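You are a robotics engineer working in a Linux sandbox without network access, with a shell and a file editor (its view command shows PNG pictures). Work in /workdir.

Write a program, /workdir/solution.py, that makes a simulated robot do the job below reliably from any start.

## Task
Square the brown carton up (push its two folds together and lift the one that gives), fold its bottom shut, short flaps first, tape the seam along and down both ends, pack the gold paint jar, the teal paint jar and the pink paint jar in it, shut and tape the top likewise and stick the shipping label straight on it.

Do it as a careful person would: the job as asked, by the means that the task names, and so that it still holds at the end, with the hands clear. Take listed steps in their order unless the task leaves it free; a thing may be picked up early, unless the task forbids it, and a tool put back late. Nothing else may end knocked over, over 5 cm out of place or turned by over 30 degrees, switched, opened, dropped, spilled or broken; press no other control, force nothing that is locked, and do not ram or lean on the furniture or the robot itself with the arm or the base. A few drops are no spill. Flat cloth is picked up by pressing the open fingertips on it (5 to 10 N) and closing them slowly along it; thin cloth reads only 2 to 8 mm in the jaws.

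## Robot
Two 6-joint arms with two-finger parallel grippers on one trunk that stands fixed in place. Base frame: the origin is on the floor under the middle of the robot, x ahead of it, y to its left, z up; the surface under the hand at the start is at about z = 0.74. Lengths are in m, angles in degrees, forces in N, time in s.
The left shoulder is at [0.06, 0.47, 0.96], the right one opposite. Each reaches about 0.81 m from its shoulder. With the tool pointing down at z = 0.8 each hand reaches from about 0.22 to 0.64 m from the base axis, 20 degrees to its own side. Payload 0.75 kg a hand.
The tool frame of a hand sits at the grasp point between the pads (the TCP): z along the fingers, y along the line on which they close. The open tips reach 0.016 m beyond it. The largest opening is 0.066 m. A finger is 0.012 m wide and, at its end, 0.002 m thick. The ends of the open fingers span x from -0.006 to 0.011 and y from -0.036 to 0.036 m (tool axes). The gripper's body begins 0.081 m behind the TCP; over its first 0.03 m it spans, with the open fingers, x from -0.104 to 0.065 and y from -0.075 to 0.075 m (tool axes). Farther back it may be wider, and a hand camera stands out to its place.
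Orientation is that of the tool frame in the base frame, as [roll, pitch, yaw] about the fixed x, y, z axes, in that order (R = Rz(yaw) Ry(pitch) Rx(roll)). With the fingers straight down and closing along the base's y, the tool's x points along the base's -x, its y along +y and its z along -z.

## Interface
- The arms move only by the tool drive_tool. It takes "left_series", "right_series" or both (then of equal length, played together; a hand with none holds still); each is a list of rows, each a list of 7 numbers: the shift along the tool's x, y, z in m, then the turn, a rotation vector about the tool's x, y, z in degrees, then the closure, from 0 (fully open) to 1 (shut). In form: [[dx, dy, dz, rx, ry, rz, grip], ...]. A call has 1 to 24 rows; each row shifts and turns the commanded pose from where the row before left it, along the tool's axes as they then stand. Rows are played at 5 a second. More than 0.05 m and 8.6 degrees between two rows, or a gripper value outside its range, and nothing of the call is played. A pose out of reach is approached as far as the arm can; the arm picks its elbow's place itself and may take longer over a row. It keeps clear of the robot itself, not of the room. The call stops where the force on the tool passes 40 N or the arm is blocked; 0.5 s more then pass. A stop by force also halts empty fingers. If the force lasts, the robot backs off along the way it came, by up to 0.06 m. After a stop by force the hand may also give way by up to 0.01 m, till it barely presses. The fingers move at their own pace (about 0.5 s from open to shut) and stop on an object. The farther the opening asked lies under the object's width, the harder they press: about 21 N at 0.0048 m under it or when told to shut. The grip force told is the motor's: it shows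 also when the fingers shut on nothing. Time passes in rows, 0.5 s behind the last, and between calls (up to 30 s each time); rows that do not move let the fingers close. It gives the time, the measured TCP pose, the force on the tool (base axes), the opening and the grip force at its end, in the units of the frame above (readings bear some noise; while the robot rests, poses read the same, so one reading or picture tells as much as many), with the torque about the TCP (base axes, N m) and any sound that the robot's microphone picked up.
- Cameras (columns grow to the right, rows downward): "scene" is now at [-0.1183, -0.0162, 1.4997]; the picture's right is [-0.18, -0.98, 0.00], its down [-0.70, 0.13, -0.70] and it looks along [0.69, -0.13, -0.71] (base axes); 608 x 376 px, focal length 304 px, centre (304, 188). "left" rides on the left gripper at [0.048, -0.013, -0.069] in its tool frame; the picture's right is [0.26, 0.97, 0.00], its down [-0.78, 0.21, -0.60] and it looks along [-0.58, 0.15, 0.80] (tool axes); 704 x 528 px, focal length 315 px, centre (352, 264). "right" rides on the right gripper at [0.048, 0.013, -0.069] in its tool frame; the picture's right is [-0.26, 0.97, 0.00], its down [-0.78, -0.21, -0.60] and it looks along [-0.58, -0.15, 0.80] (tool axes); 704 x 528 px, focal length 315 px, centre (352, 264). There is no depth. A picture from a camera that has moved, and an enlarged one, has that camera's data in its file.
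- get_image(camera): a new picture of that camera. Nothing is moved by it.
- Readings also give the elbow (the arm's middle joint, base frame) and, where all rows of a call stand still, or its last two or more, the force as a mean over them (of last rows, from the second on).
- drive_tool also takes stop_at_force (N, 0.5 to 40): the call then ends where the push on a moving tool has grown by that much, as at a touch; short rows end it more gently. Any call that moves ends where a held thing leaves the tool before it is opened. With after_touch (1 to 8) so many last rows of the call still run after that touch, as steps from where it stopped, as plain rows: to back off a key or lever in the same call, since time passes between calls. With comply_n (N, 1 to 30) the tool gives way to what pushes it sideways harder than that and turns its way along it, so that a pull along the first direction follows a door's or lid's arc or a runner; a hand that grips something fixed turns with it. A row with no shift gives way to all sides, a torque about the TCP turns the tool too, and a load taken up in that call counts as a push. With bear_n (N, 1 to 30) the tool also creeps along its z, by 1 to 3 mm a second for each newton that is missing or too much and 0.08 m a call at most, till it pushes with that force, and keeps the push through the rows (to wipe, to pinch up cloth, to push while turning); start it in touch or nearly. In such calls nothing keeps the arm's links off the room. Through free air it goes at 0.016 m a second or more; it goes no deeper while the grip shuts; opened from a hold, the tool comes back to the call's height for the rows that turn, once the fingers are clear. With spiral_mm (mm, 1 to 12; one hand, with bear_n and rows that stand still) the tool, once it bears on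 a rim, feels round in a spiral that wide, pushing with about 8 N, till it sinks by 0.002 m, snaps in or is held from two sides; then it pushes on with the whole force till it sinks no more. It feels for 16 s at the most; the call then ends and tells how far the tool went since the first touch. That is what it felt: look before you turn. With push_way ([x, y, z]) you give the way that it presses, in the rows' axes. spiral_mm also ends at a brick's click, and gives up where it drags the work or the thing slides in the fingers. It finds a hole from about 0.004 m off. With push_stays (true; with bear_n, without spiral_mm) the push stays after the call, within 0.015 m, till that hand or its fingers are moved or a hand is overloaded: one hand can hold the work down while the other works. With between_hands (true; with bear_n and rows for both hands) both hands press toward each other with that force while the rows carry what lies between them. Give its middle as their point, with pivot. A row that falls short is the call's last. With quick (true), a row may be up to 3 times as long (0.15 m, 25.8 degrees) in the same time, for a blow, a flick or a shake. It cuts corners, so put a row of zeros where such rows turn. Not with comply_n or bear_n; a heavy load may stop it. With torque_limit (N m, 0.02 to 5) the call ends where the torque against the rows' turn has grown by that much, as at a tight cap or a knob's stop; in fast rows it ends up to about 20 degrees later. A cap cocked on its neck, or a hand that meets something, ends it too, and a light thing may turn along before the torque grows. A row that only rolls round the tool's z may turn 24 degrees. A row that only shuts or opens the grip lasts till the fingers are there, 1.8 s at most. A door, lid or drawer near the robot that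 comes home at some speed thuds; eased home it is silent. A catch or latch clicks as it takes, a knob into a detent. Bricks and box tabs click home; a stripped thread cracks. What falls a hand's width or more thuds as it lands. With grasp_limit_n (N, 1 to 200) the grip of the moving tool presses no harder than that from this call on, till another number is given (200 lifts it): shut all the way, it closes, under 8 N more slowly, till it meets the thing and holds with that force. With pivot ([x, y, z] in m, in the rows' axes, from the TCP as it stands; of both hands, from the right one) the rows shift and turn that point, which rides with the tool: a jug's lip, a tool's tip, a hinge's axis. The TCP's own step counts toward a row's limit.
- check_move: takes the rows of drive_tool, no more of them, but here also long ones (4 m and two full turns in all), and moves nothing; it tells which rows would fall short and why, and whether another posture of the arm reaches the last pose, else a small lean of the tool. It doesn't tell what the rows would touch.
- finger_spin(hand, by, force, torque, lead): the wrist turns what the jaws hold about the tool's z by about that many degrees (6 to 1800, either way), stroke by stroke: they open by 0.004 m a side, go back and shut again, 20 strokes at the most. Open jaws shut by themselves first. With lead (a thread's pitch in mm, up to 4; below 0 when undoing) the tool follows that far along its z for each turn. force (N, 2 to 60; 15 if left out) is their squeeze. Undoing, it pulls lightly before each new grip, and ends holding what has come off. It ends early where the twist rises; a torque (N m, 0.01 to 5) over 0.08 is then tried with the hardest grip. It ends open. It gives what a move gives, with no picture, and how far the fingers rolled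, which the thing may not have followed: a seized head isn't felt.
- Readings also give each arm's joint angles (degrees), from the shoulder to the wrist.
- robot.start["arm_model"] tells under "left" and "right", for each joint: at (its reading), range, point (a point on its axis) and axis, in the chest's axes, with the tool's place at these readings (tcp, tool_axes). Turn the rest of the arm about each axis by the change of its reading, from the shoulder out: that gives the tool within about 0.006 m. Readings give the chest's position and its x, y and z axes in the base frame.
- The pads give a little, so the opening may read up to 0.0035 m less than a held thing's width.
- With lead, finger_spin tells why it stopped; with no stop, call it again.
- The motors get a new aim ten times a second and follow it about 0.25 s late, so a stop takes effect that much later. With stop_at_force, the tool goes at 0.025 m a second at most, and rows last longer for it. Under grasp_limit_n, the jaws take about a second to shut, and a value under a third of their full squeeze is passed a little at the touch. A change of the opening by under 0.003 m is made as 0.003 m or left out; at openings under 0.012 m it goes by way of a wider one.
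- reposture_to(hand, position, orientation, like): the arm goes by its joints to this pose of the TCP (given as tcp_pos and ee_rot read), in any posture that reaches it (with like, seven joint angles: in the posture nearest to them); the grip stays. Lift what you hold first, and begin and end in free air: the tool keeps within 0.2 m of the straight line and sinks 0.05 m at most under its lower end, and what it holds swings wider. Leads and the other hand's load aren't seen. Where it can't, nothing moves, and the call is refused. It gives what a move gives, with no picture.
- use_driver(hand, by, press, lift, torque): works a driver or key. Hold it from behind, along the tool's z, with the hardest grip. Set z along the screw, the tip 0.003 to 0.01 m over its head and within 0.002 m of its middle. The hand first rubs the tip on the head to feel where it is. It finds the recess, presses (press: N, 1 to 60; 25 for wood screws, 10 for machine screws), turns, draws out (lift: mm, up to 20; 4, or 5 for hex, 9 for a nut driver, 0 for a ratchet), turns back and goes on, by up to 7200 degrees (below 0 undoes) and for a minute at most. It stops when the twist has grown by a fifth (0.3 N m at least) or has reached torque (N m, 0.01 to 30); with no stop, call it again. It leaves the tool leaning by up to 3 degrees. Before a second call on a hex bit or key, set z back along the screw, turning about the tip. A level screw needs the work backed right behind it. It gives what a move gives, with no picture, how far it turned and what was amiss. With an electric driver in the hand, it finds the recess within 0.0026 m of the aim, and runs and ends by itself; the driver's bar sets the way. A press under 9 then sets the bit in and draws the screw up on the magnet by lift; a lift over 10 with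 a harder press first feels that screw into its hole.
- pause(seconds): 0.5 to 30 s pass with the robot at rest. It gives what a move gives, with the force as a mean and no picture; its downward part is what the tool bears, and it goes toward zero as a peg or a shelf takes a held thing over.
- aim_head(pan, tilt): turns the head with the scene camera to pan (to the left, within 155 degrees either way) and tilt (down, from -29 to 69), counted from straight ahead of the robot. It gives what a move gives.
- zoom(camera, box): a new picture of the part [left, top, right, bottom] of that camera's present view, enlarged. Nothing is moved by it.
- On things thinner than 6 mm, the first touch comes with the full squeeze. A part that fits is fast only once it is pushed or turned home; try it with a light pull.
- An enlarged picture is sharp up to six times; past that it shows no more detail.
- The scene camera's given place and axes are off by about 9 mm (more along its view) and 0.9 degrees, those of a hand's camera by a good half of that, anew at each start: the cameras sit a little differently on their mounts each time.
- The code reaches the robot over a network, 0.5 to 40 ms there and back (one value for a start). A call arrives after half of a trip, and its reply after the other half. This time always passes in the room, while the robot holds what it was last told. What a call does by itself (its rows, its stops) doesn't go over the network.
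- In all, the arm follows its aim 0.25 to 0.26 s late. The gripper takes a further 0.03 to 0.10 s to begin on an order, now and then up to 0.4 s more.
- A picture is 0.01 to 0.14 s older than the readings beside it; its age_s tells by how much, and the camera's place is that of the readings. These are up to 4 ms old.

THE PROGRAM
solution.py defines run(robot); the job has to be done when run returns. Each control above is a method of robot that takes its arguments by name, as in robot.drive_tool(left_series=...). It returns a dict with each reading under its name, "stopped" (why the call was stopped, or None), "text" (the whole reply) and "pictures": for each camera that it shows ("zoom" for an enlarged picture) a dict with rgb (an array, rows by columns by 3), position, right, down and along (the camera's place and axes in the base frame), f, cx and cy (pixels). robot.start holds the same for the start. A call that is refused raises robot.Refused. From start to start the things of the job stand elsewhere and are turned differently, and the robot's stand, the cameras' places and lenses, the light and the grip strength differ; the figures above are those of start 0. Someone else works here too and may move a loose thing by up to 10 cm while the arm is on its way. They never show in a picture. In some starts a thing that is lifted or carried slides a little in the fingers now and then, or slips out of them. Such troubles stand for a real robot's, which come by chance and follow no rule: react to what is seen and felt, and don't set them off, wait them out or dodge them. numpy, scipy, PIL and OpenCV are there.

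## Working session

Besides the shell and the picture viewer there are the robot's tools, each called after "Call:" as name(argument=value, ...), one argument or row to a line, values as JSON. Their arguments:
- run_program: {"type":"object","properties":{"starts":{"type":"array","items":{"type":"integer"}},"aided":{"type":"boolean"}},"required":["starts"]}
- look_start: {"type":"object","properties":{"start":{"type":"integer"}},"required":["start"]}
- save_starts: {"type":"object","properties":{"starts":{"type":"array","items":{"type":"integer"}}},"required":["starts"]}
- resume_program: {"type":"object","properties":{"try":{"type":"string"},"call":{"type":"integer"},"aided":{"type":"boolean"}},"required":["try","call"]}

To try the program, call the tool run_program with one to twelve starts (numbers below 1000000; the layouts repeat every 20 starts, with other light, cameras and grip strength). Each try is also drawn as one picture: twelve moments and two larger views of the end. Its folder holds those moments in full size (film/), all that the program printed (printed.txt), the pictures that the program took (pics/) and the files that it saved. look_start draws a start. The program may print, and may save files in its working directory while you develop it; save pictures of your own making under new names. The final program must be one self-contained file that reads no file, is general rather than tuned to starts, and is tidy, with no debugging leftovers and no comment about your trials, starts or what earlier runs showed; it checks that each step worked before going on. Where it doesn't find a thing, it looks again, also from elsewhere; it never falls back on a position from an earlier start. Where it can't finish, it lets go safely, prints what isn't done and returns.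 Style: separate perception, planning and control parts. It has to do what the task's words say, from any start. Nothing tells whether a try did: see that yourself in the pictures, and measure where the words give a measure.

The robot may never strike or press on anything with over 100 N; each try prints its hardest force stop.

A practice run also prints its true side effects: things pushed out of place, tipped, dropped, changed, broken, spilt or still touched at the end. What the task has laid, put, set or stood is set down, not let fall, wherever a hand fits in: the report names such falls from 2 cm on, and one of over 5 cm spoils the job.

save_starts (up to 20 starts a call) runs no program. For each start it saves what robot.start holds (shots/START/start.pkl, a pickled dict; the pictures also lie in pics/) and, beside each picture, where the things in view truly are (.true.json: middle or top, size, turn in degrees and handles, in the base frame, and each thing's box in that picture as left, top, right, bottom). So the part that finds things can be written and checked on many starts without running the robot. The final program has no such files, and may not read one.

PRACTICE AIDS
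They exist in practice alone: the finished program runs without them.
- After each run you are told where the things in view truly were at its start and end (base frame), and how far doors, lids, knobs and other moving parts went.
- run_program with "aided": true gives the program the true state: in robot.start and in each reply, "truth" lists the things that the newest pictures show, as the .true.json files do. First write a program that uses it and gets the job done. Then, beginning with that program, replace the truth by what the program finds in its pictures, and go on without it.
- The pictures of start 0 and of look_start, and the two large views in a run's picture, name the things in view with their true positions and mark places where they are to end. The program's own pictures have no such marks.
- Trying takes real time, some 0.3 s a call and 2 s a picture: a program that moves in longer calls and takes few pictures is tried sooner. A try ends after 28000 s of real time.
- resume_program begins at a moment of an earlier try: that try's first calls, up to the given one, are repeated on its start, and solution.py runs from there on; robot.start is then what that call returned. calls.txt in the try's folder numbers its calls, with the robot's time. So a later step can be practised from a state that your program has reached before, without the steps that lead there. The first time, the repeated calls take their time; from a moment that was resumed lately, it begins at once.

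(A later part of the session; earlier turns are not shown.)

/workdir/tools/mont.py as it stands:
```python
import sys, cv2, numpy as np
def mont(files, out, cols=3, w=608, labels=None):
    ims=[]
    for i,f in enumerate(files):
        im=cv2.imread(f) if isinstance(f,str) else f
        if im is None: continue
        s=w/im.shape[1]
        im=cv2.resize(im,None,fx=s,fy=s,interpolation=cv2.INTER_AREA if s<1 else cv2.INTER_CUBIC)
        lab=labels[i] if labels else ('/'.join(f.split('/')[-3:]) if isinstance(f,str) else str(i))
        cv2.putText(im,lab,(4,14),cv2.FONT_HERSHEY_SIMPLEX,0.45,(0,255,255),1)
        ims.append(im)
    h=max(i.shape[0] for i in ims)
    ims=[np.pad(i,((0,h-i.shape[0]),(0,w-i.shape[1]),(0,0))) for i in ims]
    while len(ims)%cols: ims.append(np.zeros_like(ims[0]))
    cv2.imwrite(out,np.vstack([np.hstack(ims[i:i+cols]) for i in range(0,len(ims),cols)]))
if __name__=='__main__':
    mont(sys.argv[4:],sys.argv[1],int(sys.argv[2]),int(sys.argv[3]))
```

View /workdir/v/a.png

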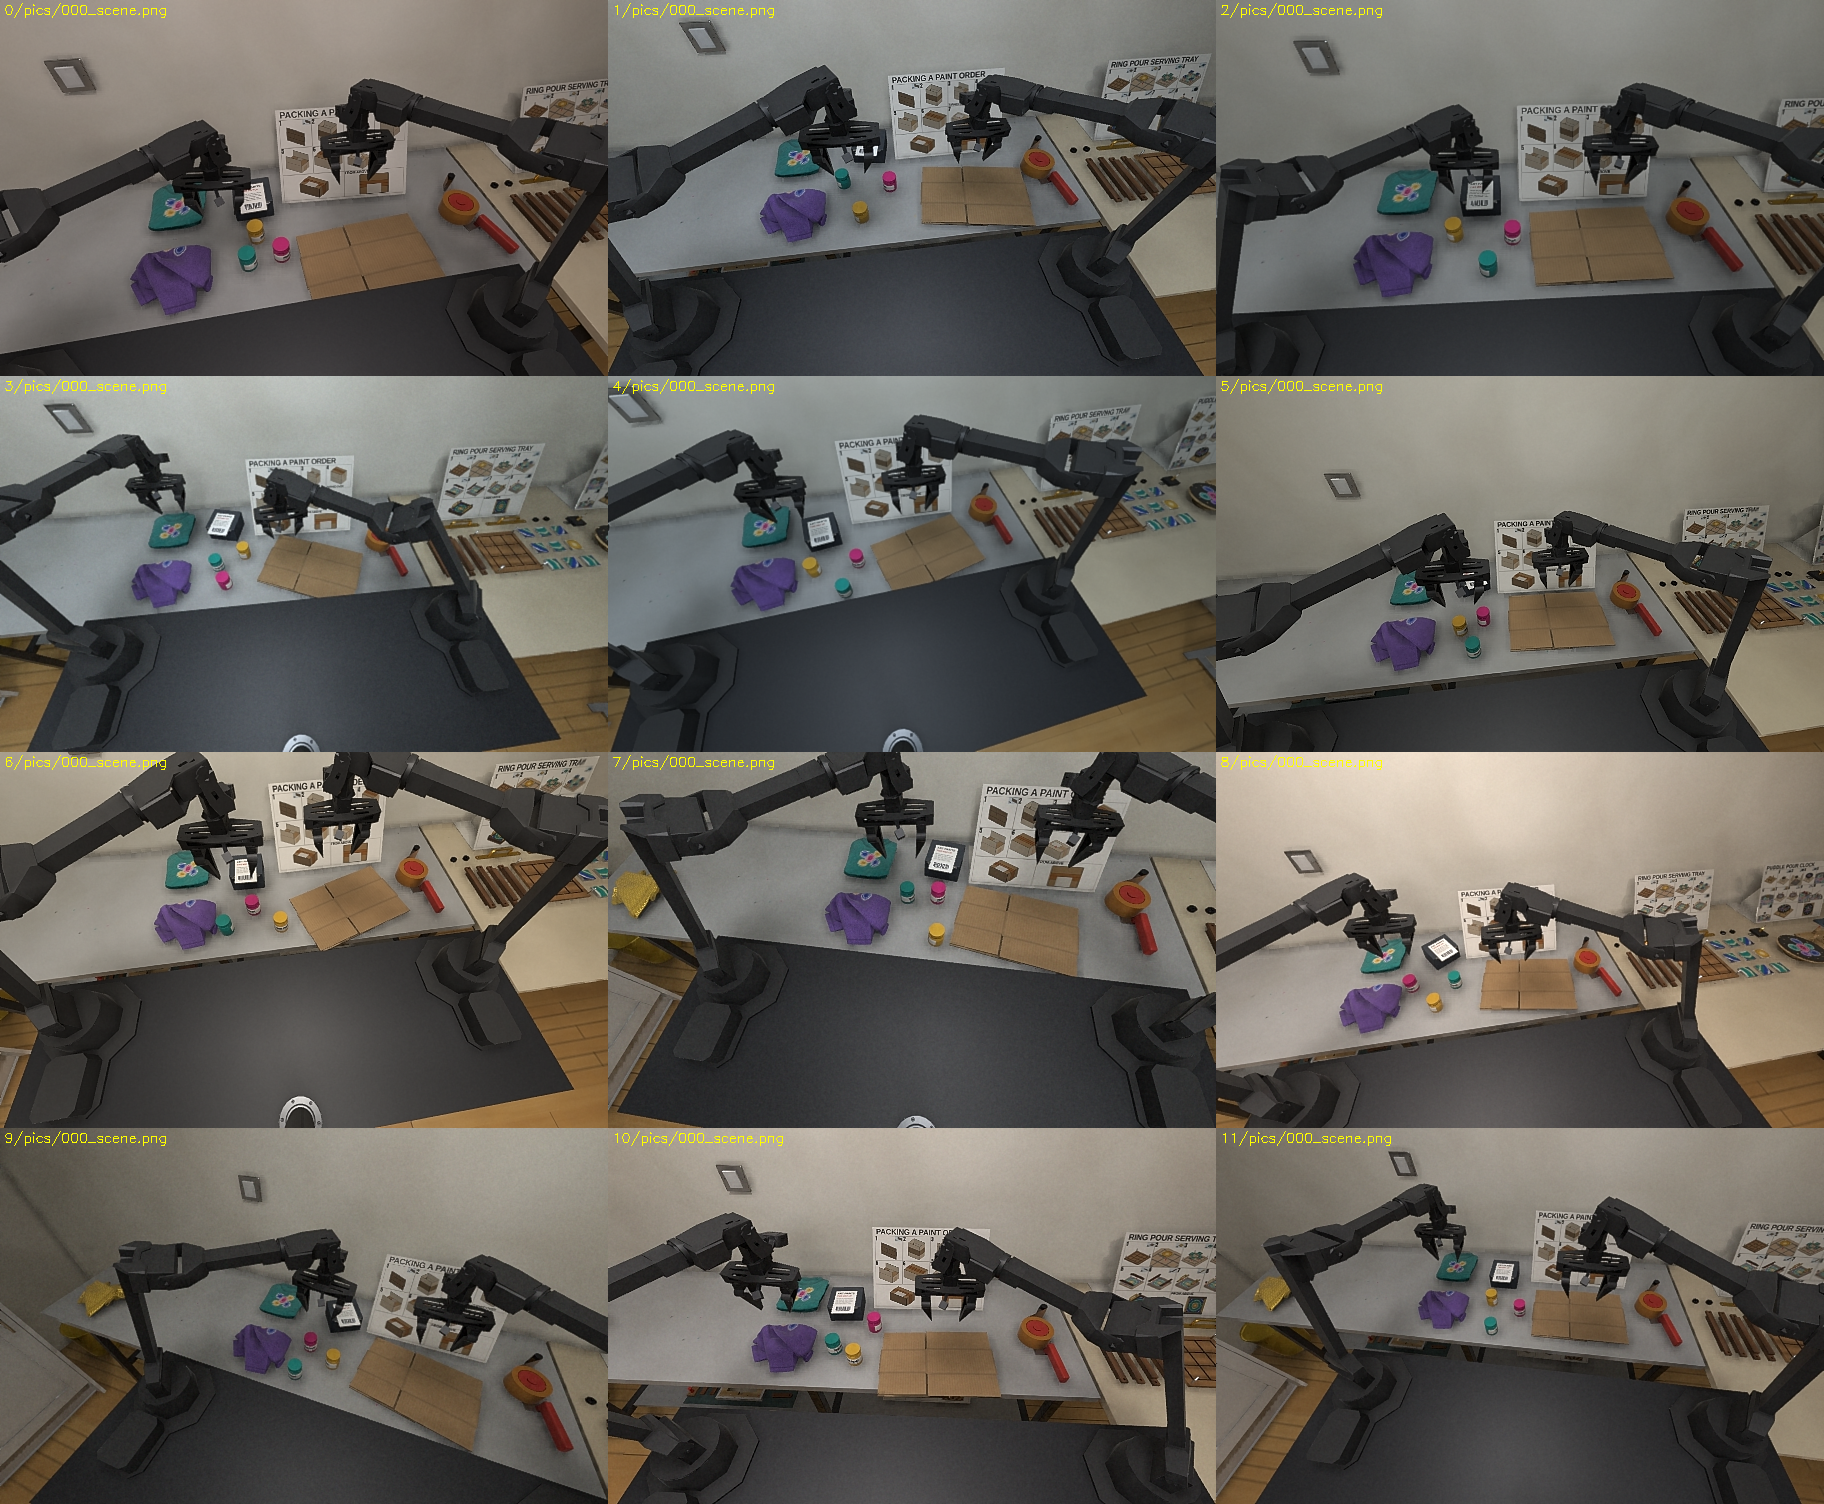

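View /workdir/v/b.png

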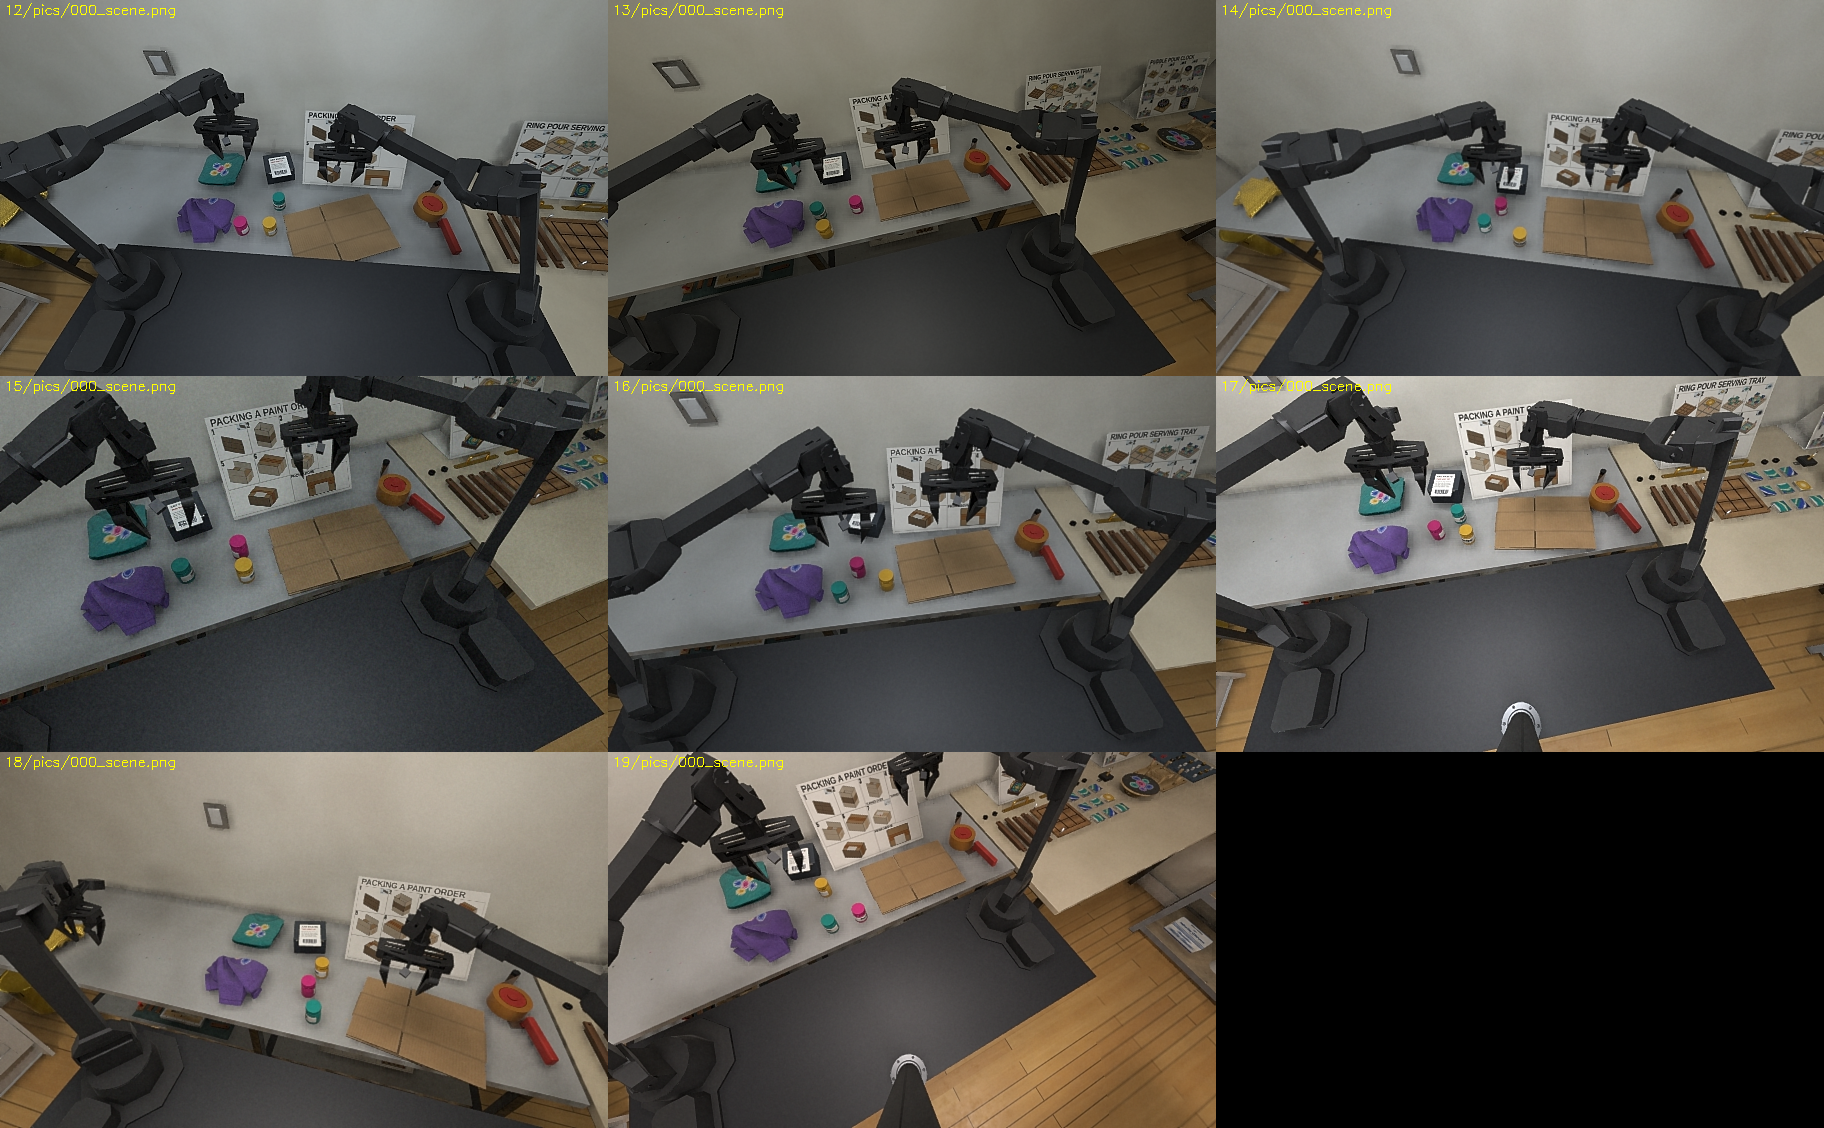

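```bash
cd /workdir; cat > solution.py <<'E'
import numpy as np, json
from scipy.spatial.transform import Rotation as Rot
def R_of(r,h): return Rot.from_euler('xyz',r[h+'_ee_rot'],degrees=True).as_matrix()
def proj(p,X):
    d=np.array(X)-p['position']; z=d@p['along']
    return p['cx']+p['f']*(d@p['right'])/z, p['cy']+p['f']*(d@p['down'])/z
def run(robot):
    s=robot.start
    print([a for a in dir(robot) if not a.startswith('_')])
    print(json.dumps(s.get('truth')))
    r=robot.drive_tool(left_series=[[0,0.04,-0.02,0,0,0,0]]*6,right_series=[[0.01,-0.02,-0.03,0,0,0,0]]*6)
    print(r['text']); print(r.keys(), r['pictures'].keys())
    r=robot.drive_tool(left_series=[[0,0,0,0,0,0,0]]*2,right_series=[[0,0,0,0,0,0,0]]*2)
    print(r['text'])
    r=robot.drive_tool(left_series=[[0,0,0,0,0,0,0]]*2,right_series=[[0,0,0,0,0,0,0]]*2)
    print(r['text'])
    r=robot.get_image(camera='scene'); print(r['text']); p=r['pictures']['scene']
    print(json.dumps(r.get('truth')))
    for X,w in [([0.637,-0.276,0.873],75),([0.35,-0.58,0.77],55),([0.55,0.03,0.8],35),([0.3,-0.27,0.74],90)]:
        u,v=proj(p,X)
        r=robot.zoom(camera='scene',box=[int(u-w),int(v-w*0.75),int(u+w),int(v+w*0.75)])
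        print(r['text'], {k:(v.shape if hasattr(v,'shape') and v.ndim>1 else v) for k,v in r['pictures']['zoom'].items()})
    print(robot.check_move(right_series=[[0,0,0.2,0,0,0,0],[0,0,0,60,0,0,0],[0,0.5,0,0,0,0,0]])['text'])
E
```

```text
(no output)
```

Call:
run_program(
  starts=[0],
  aided=true,
)

```text
start 0: the program ran to its end; ended at 4 s after 9 calls; force stops 0; side effects: none; picture: runs/002_start0/film.png
truly, at the start (base frame, m): brown carton middle [0.302, -0.197, 0.742], turned -87.0 degrees; gold paint jar middle [0.435, 0.032, 0.772], turned -5.0 degrees; brown carton inside top [0.26, -0.199, 0.818], turned -87.0 degrees; teal paint jar middle [0.349, 0.06, 0.772], turned 4.0 degrees; pink paint jar middle [0.36, -0.034, 0.772], turned -32.0 degrees; shipping label middle [0.536, 0.032, 0.815], turned -88.0 degrees; purple t-shirt middle [0.349, 0.253, 0.761], its own corners (two of the hem, then the upper outer ends) [[0.306, 0.245, 0.745], [0.292, 0.272, 0.742], [0.335, 0.208, 0.741], [0.292, 0.327, 0.741]], the middle of its top edge [0.388, 0.242, 0.746], 27% lying open; brown carton left top flap middle [0.382, -0.157, 0.748], turned to 0.0 degrees (shut 90.0, open 0.0); brown carton front top flap middle [0.388, -0.192, 0.742], turned to 0.0 degrees (shut 90.0, open 0.0); brown carton left wall middle [0.3, -0.162, 0.748], turned to 2.0 degrees (shut 90.0, open 0.0); brown carton back top flap middle [0.396, -0.342, 0.751], turned to 0.0 degrees (shut 90.0, open 0.0); label feeder middle [0.562, 0.033, 0.777], turned -88.0 degrees; brown carton back wall middle [0.31, -0.346, 0.751], turned to 178.0 degrees (shut 90.0, open 0.0); brown carton left bottom flap middle [0.217, -0.166, 0.748], turned to 0.0 degrees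 (shut 90.0, open 0.0); brown carton back bottom flap middle [0.223, -0.351, 0.751], turned to 0.0 degrees (shut 90.0, open 0.0); carton leaflet middle [0.637, -0.276, 0.873], turned -94.0 degrees
truly, at the end (base frame, m): brown carton middle [0.302, -0.197, 0.742], turned -87.0 degrees; gold paint jar middle [0.435, 0.032, 0.772], turned -5.0 degrees; brown carton inside top [0.26, -0.199, 0.818], turned -87.0 degrees; teal paint jar middle [0.349, 0.06, 0.772], turned 4.0 degrees; pink paint jar middle [0.36, -0.034, 0.772], turned -32.0 degrees; shipping label middle [0.536, 0.032, 0.815], turned -88.0 degrees; purple t-shirt middle [0.349, 0.253, 0.761], its own corners (two of the hem, then the upper outer ends) [[0.306, 0.245, 0.745], [0.292, 0.272, 0.742], [0.335, 0.208, 0.741], [0.292, 0.327, 0.741]], the middle of its top edge [0.388, 0.242, 0.746], 27% lying open; light switch rocker middle [0.734, 0.45, 1.143], turned to 7.0 degrees (shut -7.0, open 7.0); folded teal t-shirt middle [0.6, 0.271, 0.77], turned -89.0 degrees; folded teal t-shirt middle [0.606, 0.277, 0.75], turned -91.0 degrees
truly, parts that move: brown carton left top flap turns from 90 (shut) to 0 (open) degrees: 0 at the start, 0 to 0 on the way, 0 at the end; brown carton front top flap turns from 90 (shut) to 0 (open) degrees: 0 at the start, 0 to 0 on the way, 0 at the end; brown carton left wall turns from 90 (shut) to 0 (open) degrees: 2 at the start, 2 to 2 on the way, 2 at the end; brown carton back top flap turns from 90 (shut) to 0 (open) degrees: 0 at the start, 0 to 0 on the way, 0 at the end; brown carton back wall turns from 90 (shut) to 0 (open) degrees: 178 at the start, 178 to 178 on the way, 178 at the end; brown carton left bottom flap turns from 90 (shut) to 0 (open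) degrees: 0 at the start, 0 to 0 on the way, 0 at the end; brown carton back bottom flap turns from 90 (shut) to 0 (open) degrees: 0 at the start, 0 to 0 on the way, 0 at the end; light switch rocker turns from -7 (shut) to 7 (open) degrees: 7 at the start, 7 to 7 on the way, 7 at the end
re": [0.36, -0.034, 0.772], "size": [0.048, 0.048, 0.064], "yaw": -32.0, "tilt": 0, "foot_top_z": [0.74, 0.804]}, {"name": "shipping label", "centre": [0.536, 0.032, 0.815], "size": [0.076, 0.114, 0.0], "yaw": -88.0, "tilt": 0, "foot_top_z": [0.814, 0.816]}, {"name": "purple t-shirt", "centre": [0.349, 0.253, 0.761], "corners": [[0.276, 0.334, 0.749], [0.246, 0.199, 0.75], [0.409, 0.165, 0.755], [0.397, 0.361, 0.755]], "top_z": 0.798, "own_corners": [[0.306, 0.245, 0.745], [0.292, 0.272, 0.742], [0.335, 0.208, 0.741], [0.292, 0.327, 0.741]], "lies_open": 0.27, "neck": [0.388, 0.242, 0.746]}, {"name": "light switch rocker", "centre": [0.734, 0.45, 1.143], "handles": [[0.735, 0.45, 1.123]], "moves": "turns", "axis": [0.0, -1.0, 0.0], "pivot": [0.736, 0.45, 1.143], "now": 7.0, "shut_open": [-7.0, 7.0]}, {"name": "folded teal t-shirt", "centre": [0.6, 0.271, 0.77], "size": [0.18, 0.199, 0.02], "yaw": -89.0, "tilt": 0, "foot_top_z": [0.76, 0.781]}, {"name": "folded teal t-shirt", "centre": [0.606, 0.277, 0.75], "size": [0.18, 0.199, 0.02], "yaw": -91.0, "tilt": 0, "foot_top_z": [0.737, 0.762]}]
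3.33 times; it has an f, cx and cy of its own {'position': array([-0.1183, -0.0161,  1.4997]), 'right': array([-0.179 , -0.9839,  0.    ]), 'down': array([-0.6984,  0.127 , -0.7043]), 'along': array([ 0.693 , -0.126 , -0.7099]), 'f': 1011.0, 'cx': 184.2, 'cy': 309.5, 'age_s': 0.128, 'rgb': (376, 608, 3)}
4.59 times; it has an f, cx and cy of its own {'position': array([-0.1183, -0.0161,  1.4997]), 'right': array([-0.179 , -0.9839,  0.    ]), 'down': array([-0.6984,  0.127 , -0.7043]), 'along': array([ 0.693 , -0.126 , -0.7099]), 'f': 1393.2, 'cx': -411.3, 'cy': 13.8, 'age_s': 0.102, 'rgb': (376, 608, 3)}
7.10 times; it has an f, cx and cy of its own {'position': array([-0.1183, -0.0161,  1.4997]), 'right': array([-0.179 , -0.9839,  0.    ]), 'down': array([-0.6984,  0.127 , -0.7043]), 'along': array([ 0.693 , -0.126 , -0.7099]), 'f': 2155.5, 'cx': 680.0, 'cy': 120.6, 'age_s': 0.108, 'rgb': (376, 608, 3)}
2.79 times; it has an f, cx and cy of its own {'position': array([-0.1183, -0.0161,  1.4997]), 'right': array([-0.179 , -0.9839,  0.    ]), 'down': array([-0.6984,  0.127 , -0.7043]), 'along': array([ 0.693 , -0.126 , -0.7099]), 'f': 846.2, 'cx': 134.1, 'cy': -16.7, 'age_s': 0.125, 'rgb': (376, 608, 3)}
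right hand would fall short: row 3 (row 3: joint 2 at its end (1 is at the shoulder); short by 0.161 m and 0.0 degrees; no clear posture reaches the last pose from here)
```

```bash
cd /workdir; ls -R runs/002_start0; cat runs/002_start0/calls.txt; cut -c1-400 runs/002_start0/printed.txt; python3 tools/mont.py v/a.png 2 900 runs/002_start0/pics/*zoom*.png
```

```text
runs/002_start0:
calls.txt
film
film.png
pics
printed.txt
solution.py

runs/002_start0/film:
00_0s.png
01_0s.png
02_0s.png
03_4s.png
04_4s.png
05_4s.png
06_4s.png
07_4s.png
08_4s.png
09_4s.png
10_4s.png
11_4s.png

runs/002_start0/pics:
000_left.json
000_left.png
000_right.json
000_right.png
000_scene.json
000_scene.png
004_scene.json
004_scene.png
005_zoom.json
005_zoom.png
006_zoom.json
006_zoom.png
007_zoom.json
007_zoom.png
008_zoom.json
008_zoom.png
1 1.8 s drive_tool
2 2.7 s drive_tool
3 3.7 s drive_tool
4 3.7 s get_image
5 3.7 s zoom
6 3.8 s zoom
7 3.8 s zoom
8 3.9 s zoom
9 3.9 s check_move
['Refused', 'start']
[{"name": "brown carton", "centre": [0.302, -0.197, 0.742], "size": [0.22, 0.096, 0.004], "yaw": -87.0, "tilt": 0, "foot_top_z": [0.74, 0.743]}, {"name": "gold paint jar", "centre": [0.435, 0.032, 0.772], "size": [0.048, 0.048, 0.064], "yaw": -5.0, "tilt": 0, "foot_top_z": [0.74, 0.804]}, {"name": "brown carton inside", "top": [0.26, -0.199, 0.818], "size": [0.208, 0.138], "yaw": -87.0}, {"name": 
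time_s: 1.8
left_tcp_pos: [0.3458, 0.3286, 1.1067]
left_ee_rot: [179.9, -0.8, 180.0]
left_ft_force: [8.1, -5.0, 3.1]
left_ft_torque: [-0.08, -0.31, 0.06]
left_width: 0.0661
left_gripper_force: 0.0
left_joint angles: [26.2, -6.7, 0.0, 88.8, 0.3, 98.7, 26.1]
left_elbow: [0.082, 0.4593, 1.265]
right_tcp_pos: [0.305, -0.3273, 1.1998]
right_ee_rot: [-179.4, -1.2, -179.7]
right_ft_force: [1.3, 1.0, -5.6]
right_ft_torque: [0.16, -0.2, -0.03]
right_width: 0.0661
right_gripper_force: 0.0
right_joint angles: [30.2, -7.5, 0.0, 70.9, 0.1, 118.0, 29.9]
right_elbow: [0.0769, -0.46, 1.2651]
left joints allow a turn about the tool's z of: [200.0, -150.0]
right joints allow a turn about the tool's z of: [140.0, -200.0]
chest position: [0.0003, 0.0001, 0.9601]
chest axes: [[1.0, 0.0, 0.0], [0.0, 1.0, 0.0], [0.0, 0.0, 1.0]]
head pan, tilt: [-10.3, 45.2]
dict_keys(['stopped', 'text', 'time_s', 'left_tcp_pos', 'left_ee_rot', 'left_ft_force', 'left_ft_torque', 'left_width', 'left_gripper_force', 'left_joint angles', 'left_elbow', 'right_tcp_pos', 'right_ee_rot', 'right_ft_force', 'right_ft_torque', 'right_width', 'right_gripper_force', 'right_joint angles', 'right_elbow', "left joints allow a turn about the tool's z of", "right joints allow a turn a
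time_s: 2.7
left_tcp_pos: [0.3453, 0.3303, 1.1067]
left_ee_rot: [179.9, -0.9, 180.0]
left_ft_force: [8.1, -4.8, 2.9]
left_mean force: [8.9, -4.8, 3.12]
left_ft_torque: [-0.07, -0.3, 0.01]
left_width: 0.0661
left_gripper_force: 0.1
left_joint angles: [25.9, -6.8, 0.0, 88.8, 0.3, 98.9, 25.9]
left_elbow: [0.0809, 0.46, 1.265]
right_tcp_pos: [0.3045, -0.328, 1.2019]
right_ee_rot: [-179.4, -1.1, -179.8]
right_ft_force: [1.2, 1.4, -7.8]
right_mean force: [0.01, 0.87, -6.69]
right_ft_torque: [0.17, -0.28, -0.01]
right_width: 0.0661
right_gripper_force: 0.1
right_joint angles: [30.1, -7.5, 0.0, 70.5, 0.1, 118.3, 29.9]
right_elbow: [0.0769, -0.46, 1.2651]
left joints allow a turn about the tool's z of: [200.0, -150.0]
right joints allow a turn about the tool's z of: [140.0, -200.0]
chest position: [0.0003, 0.0001, 0.9601]
chest axes: [[1.0, 0.0, 0.0], [0.0, 1.0, 0.0], [0.0, 0.0, 1.0]]
head pan, tilt: [-10.3, 45.2]
time_s: 3.7
left_tcp_pos: [0.3452, 0.3304, 1.1068]
left_ee_rot: [179.9, -1.0, -180.0]
left_ft_force: [7.9, -3.8, 2.6]
left_mean force: [7.87, -4.47, 2.25]
left_ft_torque: [-0.07, -0.32, 0.0]
left_width: 0.0661
left_gripper_force: 0.2
left_joint angles: [25.9, -6.8, 0.0, 88.9, 0.3, 98.9, 25.9]
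left_elbow: [0.0809, 0.46, 1.265]
right_tcp_pos: [0.3045, -0.328, 1.2022]
right_ee_rot: [-179.5, -1.1, -179.8]
right_ft_force: [0.6, 0.4, -5.0]
right_mean force: [0.36, 0.79, -5.78]
right_ft_torque: [0.17, -0.22, -0.02]
right_width: 0.0661
right_gripper_force: 0.1
right_joint angles: [30.1, -7.5, 0.0, 70.5, 0.1, 118.3, 29.9]
right_elbow: [0.0769, -0.46, 1.2651]
left joints allow a turn about the tool's z of: [200.0, -150.0]
right joints allow a turn about the tool's z of: [140.0, -200.0]
chest position: [0.0003, 0.0001, 0.9601]
chest axes: [[1.0, 0.0, 0.0], [0.0, 1.0, 0.0], [0.0, 0.0, 1.0]]
head pan, tilt: [-10.3, 45.2]
taken
[{"name": "brown carton", "centre": [0.302, -0.197, 0.742], "size": [0.22, 0.096, 0.004], "yaw": -87.0, "tilt": 0, "foot_top_z": [0.74, 0.743]}, {"name": "gold paint jar", "centre": [0.435, 0.032, 0.772], "size": [0.048, 0.048, 0.064], "yaw": -5.0, "tilt": 0, "foot_top_z": [0.74, 0.804]}, {"name": "brown carton inside", "top": [0.26, -0.199, 0.818], "size": [0.208, 0.138], "yaw": -87.0}, {"name": 
3.33 times; it has an f, cx and cy of its own {'position': array([-0.1183, -0.0161,  1.4997]), 'right': array([-0.179 , -0.9839,  0.    ]), 'down': array([-0.6984,  0.127 , -0.7043]), 'along': array([ 0.693 , -0.126 , -0.7099]), 'f': 1011.0, 'cx': 184.2, 'cy': 309.5, 'age_s': 0.128, 'rgb': (376, 608, 3)}
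4.59 times; it has an f, cx and cy of its own {'position': array([-0.1183, -0.0161,  1.4997]), 'right': array([-0.179 , -0.9839,  0.    ]), 'down': array([-0.6984,  0.127 , -0.7043]), 'along': array([ 0.693 , -0.126 , -0.7099]), 'f': 1393.2, 'cx': -411.3, 'cy': 13.8, 'age_s': 0.102, 'rgb': (376, 608, 3)}
7.10 times; it has an f, cx and cy of its own {'position': array([-0.1183, -0.0161,  1.4997]), 'right': array([-0.179 , -0.9839,  0.    ]), 'down': array([-0.6984,  0.127 , -0.7043]), 'along': array([ 0.693 , -0.126 , -0.7099]), 'f': 2155.5, 'cx': 680.0, 'cy': 120.6, 'age_s': 0.108, 'rgb': (376, 608, 3)}
2.79 times; it has an f, cx and cy of its own {'position': array([-0.1183, -0.0161,  1.4997]), 'right': array([-0.179 , -0.9839,  0.    ]), 'down': array([-0.6984,  0.127 , -0.7043]), 'along': array([ 0.693 , -0.126 , -0.7099]), 'f': 846.2, 'cx': 134.1, 'cy': -16.7, 'age_s': 0.125, 'rgb': (376, 608, 3)}
right hand would fall short: row 3 (row 3: joint 2 at its end (1 is at the shoulder); short by 0.161 m and 0.0 degrees; no clear posture reaches the last pose from here)
```

View /workdir/v/a.png

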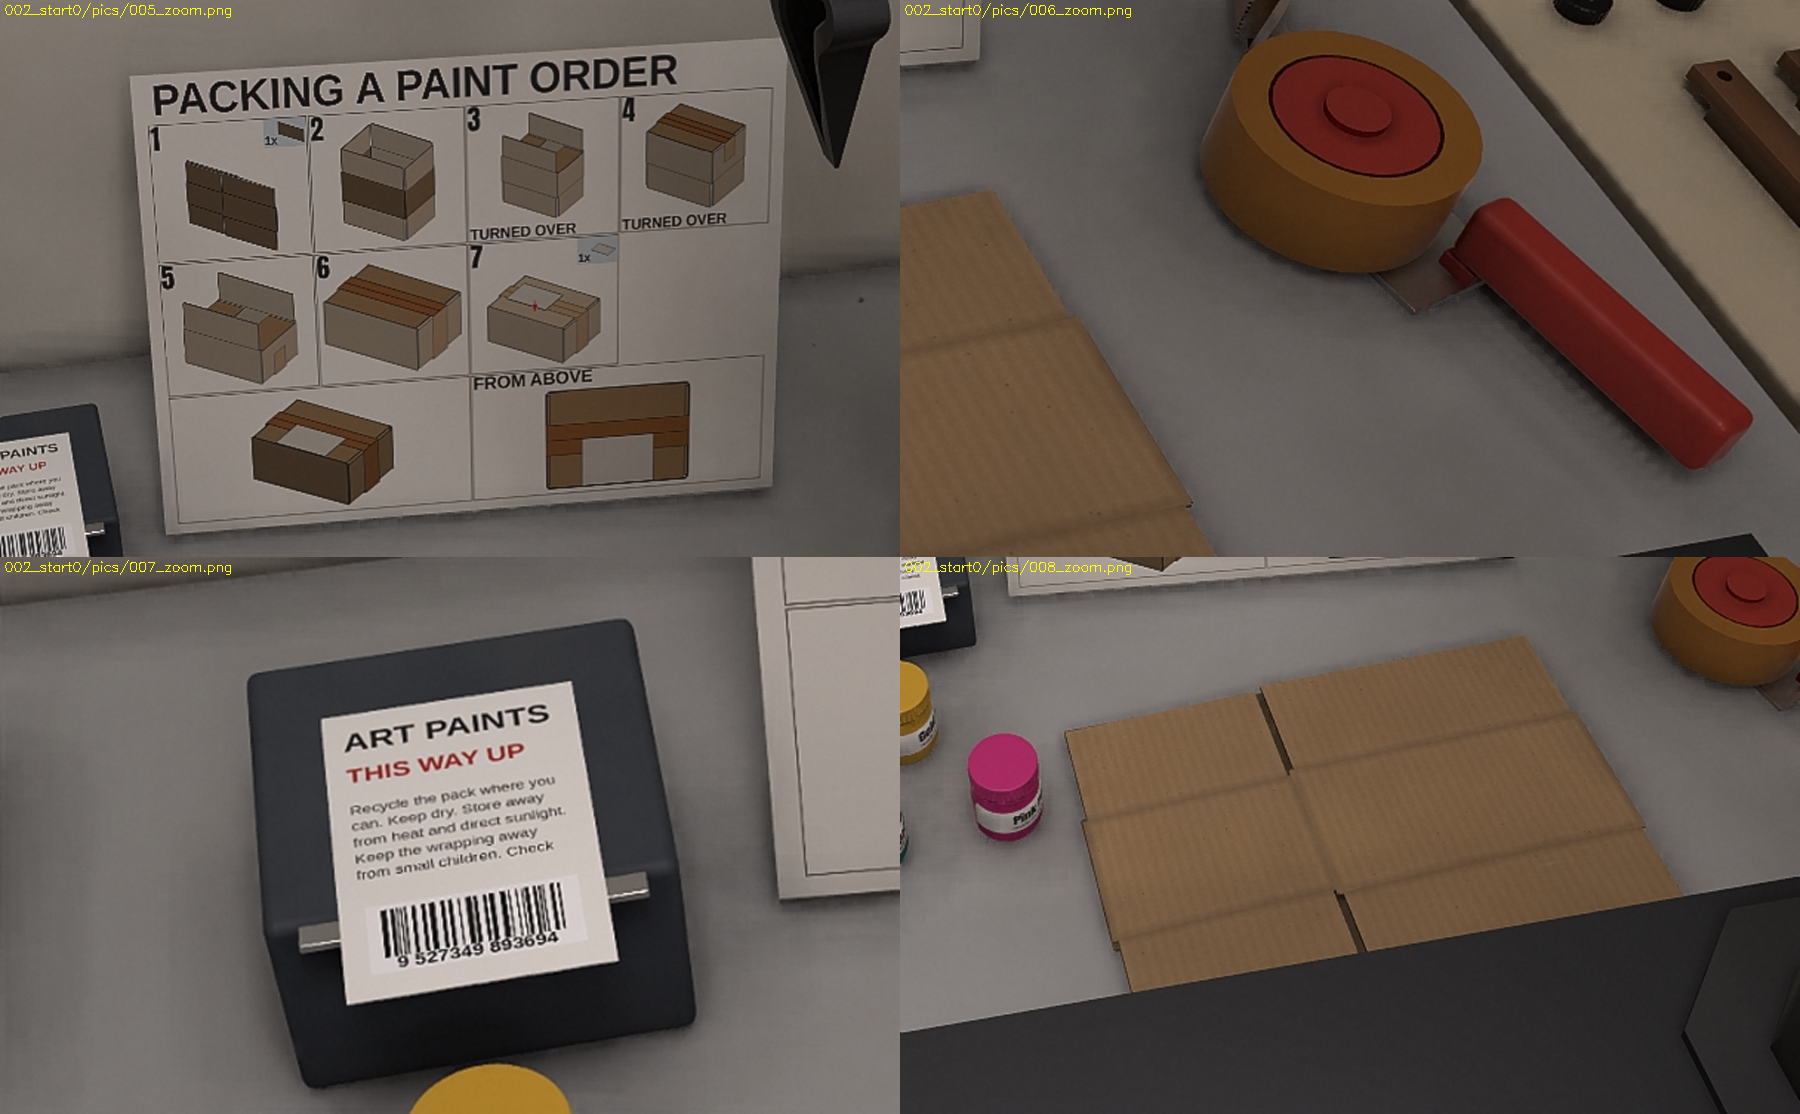

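View /workdir/runs/002_start0/film.png

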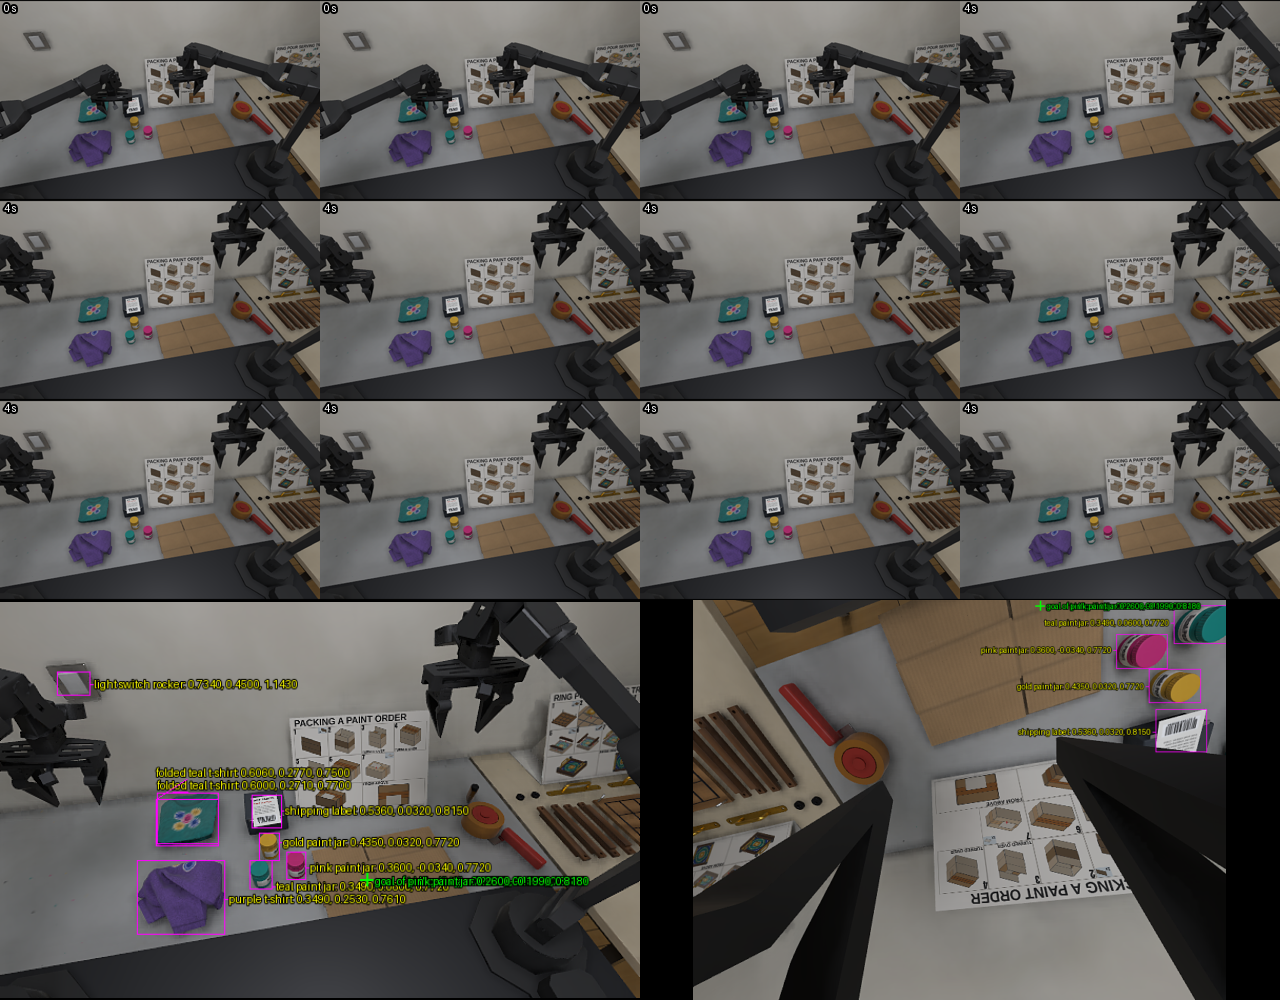

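```bash
cd /workdir; grep dict_keys runs/002_start0/printed.txt | cut -c380-; mkdir -p dev
cat > dev/lib.py <<'E'
import numpy as np, json, time
import cv2
from scipy.spatial.transform import Rotation as Rot
np.set_printoptions(precision=4,suppress=True,linewidth=200)
A=lambda *a: np.array(a,float)
def unit(v): v=np.asarray(v,float); return v/np.linalg.norm(v)
def rot(axis,deg): return Rot.from_rotvec(unit(axis)*np.radians(deg)).as_matrix()
def Rz(d): return rot((0,0,1),d)
def Ry(d): return rot((0,1,0),d)
def Rx(d): return rot((1,0,0),d)
def rotvec(R): return np.degrees(Rot.from_matrix(R).as_rotvec())
def frame(z,y=None,x=None):
    z=unit(z)
    if y is not None:
        y=np.asarray(y,float); y=unit(y-z*(y@z)); x=np.cross(y,z)
    else:
        x=np.asarray(x,float); x=unit(x-z*(x@z)); y=np.cross(z,x)
    return np.column_stack([x,y,z])
DOWN=frame((0,0,-1),(0,1,0))
SH={'left':A(.06,.47,.96),'right':A(.06,-.47,.96)}
L1,L2,L3,OFF=0.3059,0.3,0.1997,11.31
LIM=np.array([[-175,175],[-104,70],[2,178],[-175,175],[-105,126],[-175,175]],float)
def fk(h,q):
    s=-1 if h=='left' else 1
    q1,q2,q4,q5,q6,q7=q
    B=Rz(s*q1); e=SH[h]+B@Ry(q2+OFF)@A(0,0,L1)
    F=B@Ry(q2+q4-90); w=e+F@A(L2,0,0)
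    T=F@Rx(s*q5)@Ry(q6)@Rx(s*q7)
    R=T@Ry(90)
    return w+R[:,2]*L3,R,e,w
def ik(h,p,R,flip=False):
    s=-1 if h=='left' else 1
    w=p-R[:,2]*L3-SH[h]; yaw=np.degrees(np.arctan2(w[1],w[0])); r=np.hypot(w[0],w[1]); d=np.hypot(r,w[2])
    if d>L1+L2-1e-4: return None
    a=np.degrees(np.arccos(np.clip((L1*L1+d*d-L2*L2)/(2*L1*d),-1,1))); up=np.degrees(np.arctan2(r,w[2]))-a
    er,ez=L1*np.sin(np.radians(up)),L1*np.cos(np.radians(up)); pitch=np.degrees(np.arctan2(ez-w[2],r-er))
    q2=up-OFF; q4=pitch+90-q2
    M=(Rz(yaw)@Ry(pitch)).T@R@Ry(-90)
    b=np.degrees(np.arccos(np.clip(M[0,0],-1,1))); a5=np.degrees(np.arctan2(M[1,0],-M[2,0])); a7=np.degrees(np.arctan2(M[0,1],M[0,2]))
    if flip: b=-b; a5=(a5+360)%360-180; a7=(a7+360)%360-180
    return A(s*yaw,q2,q4,s*a5,b,s*a7)
def margin(q): return -99 if q is None else min((q-LIM[:,0]).min(),(LIM[:,1]-q).min())
def proj(p,X):
    d=np.asarray(X,float)-p['position']; z=d@p['along']
    return np.stack([p['cx']+p['f']*(d@p['right'])/z, p['cy']+p['f']*(d@p['down'])/z],-1)
def ray(p,u,v): return unit(p['along']+p['right']*(u-p['cx'])/p['f']+p['down']*(v-p['cy'])/p['f'])
class Bot:
    def __init__(s,robot,state=None):
        s.robot=robot; s.r=robot.start; s.cmd={}; s.grip={}; s.T={}; s.n=0
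        for h in SH:
            s.cmd[h]=s.pose(h); s.grip[h]=0.0 if s.r[h+'_width']>0.06 else 1.0
        s.upd(s.r)
    def upd(s,r):
        for t in r.get('truth') or []: s.T[t['name']]=t
        s.fresh={t['name']:t for t in r.get('truth') or []}
    def call(s,name,**kw):
        r=getattr(s.robot,name)(**kw); s.n+=1; s.upd(r)
        if 'left_tcp_pos' in r: s.r=r
        return r
    def pose(s,h): return np.array(s.r[h+'_tcp_pos']),Rot.from_euler('xyz',s.r[h+'_ee_rot'],degrees=True).as_matrix()
    def q(s,h): return np.array(s.r[h+'_joint angles'])[[0,1,3,4,5,6]]
    def log(s,tag,hands):
        for h in hands:
            p,R=s.pose(h); cp,cR=s.cmd[h]
            print(f"#{s.n} t={s.r['time_s']} {tag} {h[0]} p={p} e={np.round((p-cp)*1000,1)} r={np.round(rotvec(R@cR.T),1)} F={s.r[h+'_ft_force']} w={s.r[h+'_width']} g={s.r[h+'_gripper_force']}")
        extra=[l for l in s.r['text'].split('\n') if not l.startswith(('time_s','left','right','chest','head pan'))]
        if s.r['stopped'] or extra: print('   !!',s.r['stopped'],extra)
    def move(s,left=None,right=None,step=0.04,ang=8.0,tag='',**kw):
        """left/right: lists of (p,R,grip) way points, played together"""
        W={h:w if isinstance(w,list) else [w] for h,w in (('left',left),('right',right)) if w is not None}
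        cur={h:(s.cmd[h][0],s.cmd[h][1],s.grip[h]) for h in W}; rows={h:[] for h in W}; poses={h:[] for h in W}
        for i in range(max(len(w) for w in W.values())):
            goal={}
            for h in W:
                w=W[h][min(i,len(W[h])-1)]
                goal[h]=(cur[h][0] if w[0] is None else np.asarray(w[0],float),cur[h][1] if w[1] is None else w[1],cur[h][2] if len(w)<3 or w[2] is None else w[2])
            n=max(max(1,int(np.ceil(np.linalg.norm(goal[h][0]-cur[h][0])/step-1e-6)),int(np.ceil(np.linalg.norm(rotvec(cur[h][1].T@goal[h][1]))/ang-1e-6))) for h in W)
            for h in W:
                p0,R0,g0=cur[h]; p1,R1,g1=goal[h]; rv=rotvec(R0.T@R1)/n; dR=Rot.from_rotvec(np.radians(rv)).as_matrix(); R=R0
                for k in range(n):
                    rows[h].append([float(x) for x in (*(R.T@(p1-p0)/n),*rv,g1)]); R=R@dR; poses[h].append((p0+(p1-p0)*(k+1)/n,R,g1))
                cur[h]=goal[h]
        N=len(next(iter(rows.values())))
        for a in range(0,N,24):
            r=s.call('drive_tool',**{h+'_series':rows[h][a:a+24] for h in W},**kw)
            for h in W:
                p,R,g=poses[h][min(a+24,N)-1]; s.cmd[h]=(p,R); s.grip[h]=g
            s.log(tag,W)
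            if r['stopped']:
                for h in W: s.cmd[h]=s.pose(h)
                return False
        return True
    def repose(s,h,p,R,like=None,tag='repose'):
        kw={} if like is None else {'like':[float(x) for x in np.insert(like,2,0)]}
        r=s.call('reposture_to',hand=h,position=[float(x) for x in p],orientation=[float(x) for x in Rot.from_matrix(R).as_euler('xyz',degrees=True)],**kw)
        s.cmd[h]=(np.asarray(p,float),R); s.log(tag,[h])
    def pic(s,cam): return s.call('get_image',camera=cam)['pictures'][cam]
    def zoom(s,X,half,cam='scene'):
        p=s.view if cam=='scene' else s.pic(cam)
        u,v=proj(p,X); w=half*p['f']/((np.asarray(X)-p['position'])@p['along']); H,Wd=p['rgb'].shape[:2]; hh=w*H/Wd
        u=np.clip(u,w,Wd-w); v=np.clip(v,hh,H-hh)
        return s.call('zoom',camera=cam,box=[int(u-w),int(v-hh),int(u+w),int(v+hh)])['pictures']['zoom']
    def aim(s,pan,tilt):
        r=s.call('aim_head',pan=pan,tilt=tilt); s.view=r['pictures']['scene'] if 'scene' in r['pictures'] else s.pic('scene'); return s.view
    def carton(s,tag=''):
        o=[]
        for n,t in s.fresh.items():
            if n=='brown carton': o.append(f"C{t['centre']} yaw{t['yaw']} tilt{t['tilt']}")
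            elif n=='brown carton inside': o.append(f"in{t['top']}")
            elif n.startswith('brown carton'): o.append(''.join(w[0] for w in n.split()[2:])+f"={t['now']:.0f}")
        print('   TRUTH',tag,' '.join(o))
E
cat > /tmp/t.py <<'E'
exec(open('/workdir/dev/lib.py').read())
import pickle
for i in range(0,20,4):
    s=pickle.load(open(f'/workdir/shots/{i}/start.pkl','rb'))
    for h in SH:
        q=np.array(s['arm_model'][h]['at'])[[0,1,3,4,5,6]]
        p,R,e,w=fk(h,q); R0=Rot.from_euler('xyz',s[h+'_ee_rot'],degrees=True).as_matrix()
        print(h,q,(p-s[h+'_tcp_pos'])*1000,rotvec(R@R0.T),ik(h,p,R)-q, s['arm_model'][h]['axis'][4],s['arm_model'][h]['axis'][6])
E
python3 /tmp/t.py
```

```text
joints allow a turn about the tool's z of", 'chest position', 'chest axes', 'head pan, tilt', 'truth', 'pictures']) dict_keys([])
left [53.34 23.88 70.18  0.03 86.57 53.24] [ 0.2302 -0.6709 -0.1328] [-0.0132  0.001  -0.0962] [-0.  0. -0. -0.  0. -0.] [-0.5956, 0.8002, 0.071] [0.007, -0.0087, 0.9999]
right [40.66  7.65 86.85  0.01 86.01 40.42] [ 0.0999  0.0953 -0.3262] [-0.0235  0.0946  0.0383] [ 0.  0. -0.  0.  0.  0.] [0.7562, 0.6496, -0.0783] [-0.0068, -0.0056, -1.0]
left [42.06 13.48 82.29  0.05 84.89 41.95] [ 0.4077 -0.2659 -0.2358] [ 0.0043  0.0241 -0.0034] [ 0.  0. -0.  0.  0.  0.] [-0.7387, 0.6665, 0.1006] [0.0092, -0.0071, 0.9999]
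right [50.89 11.47 82.37 -0.01 86.84 50.8 ] [ 0.3654  0.5012 -0.2378] [-0.0333  0.022   0.0889] [-0.  0.  0. -0. -0. -0.] [0.6294, 0.7742, -0.0669] [-0.0074, -0.0093, -0.9999]
left [38.29 -2.34 89.9   0.02 92.99 38.17] [ 0.3393 -0.1448  0.04  ] [ 0.0243  0.0447 -0.0199] [ 0. -0.  0.  0. -0.  0.] [-0.7842, 0.6191, -0.0427] [0.0077, -0.0057, 1.0]
right [61.29 22.34 60.92 -0.01 97.45 61.18] [ 0.0847  0.3795 -0.1327] [-0.0269  0.0335  0.0071] [ 0. -0.  0.  0.  0.  0.] [0.477, 0.871, 0.1173] [-0.0058, -0.0111, -0.9999]
left [39.58  3.61 82.37 -0.05 94.68 39.45] [ 0.1928 -0.2591 -0.0683] [-0.042  0.078 -0.024] [-0.  0. -0.  0.  0. -0.] [-0.7689, 0.6355, -0.0701] [0.0083, -0.008, 0.9999]
right [54.66 30.33 55.42  0.01 95.14 54.54] [-0.2035  0.4388 -0.2338] [-0.0192  0.0244  0.0177] [ 0.  0. -0.  0.  0.  0.] [0.5769, 0.8135, 0.0741] [-0.0091, -0.0126, -0.9999]
left [ 60.61  19.23  58.69   0.11 102.81  60.63] [ 0.3734 -0.403  -0.1364] [-0.0166  0.0517 -0.0013] [ 0. -0.  0. -0. -0.  0.] [-0.4798, 0.852, -0.2093] [0.008, -0.0102, 0.9999]
right [50.44  8.82 74.95 -0.08 96.9  50.31] [ 0.1123 -0.0918 -0.0163] [0.0335 0.0667 0.0188] [-0.  0. -0. -0.  0. -0.] [0.6331, 0.7664, 0.1085] [-0.0064, -0.0099, -0.9999]
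```

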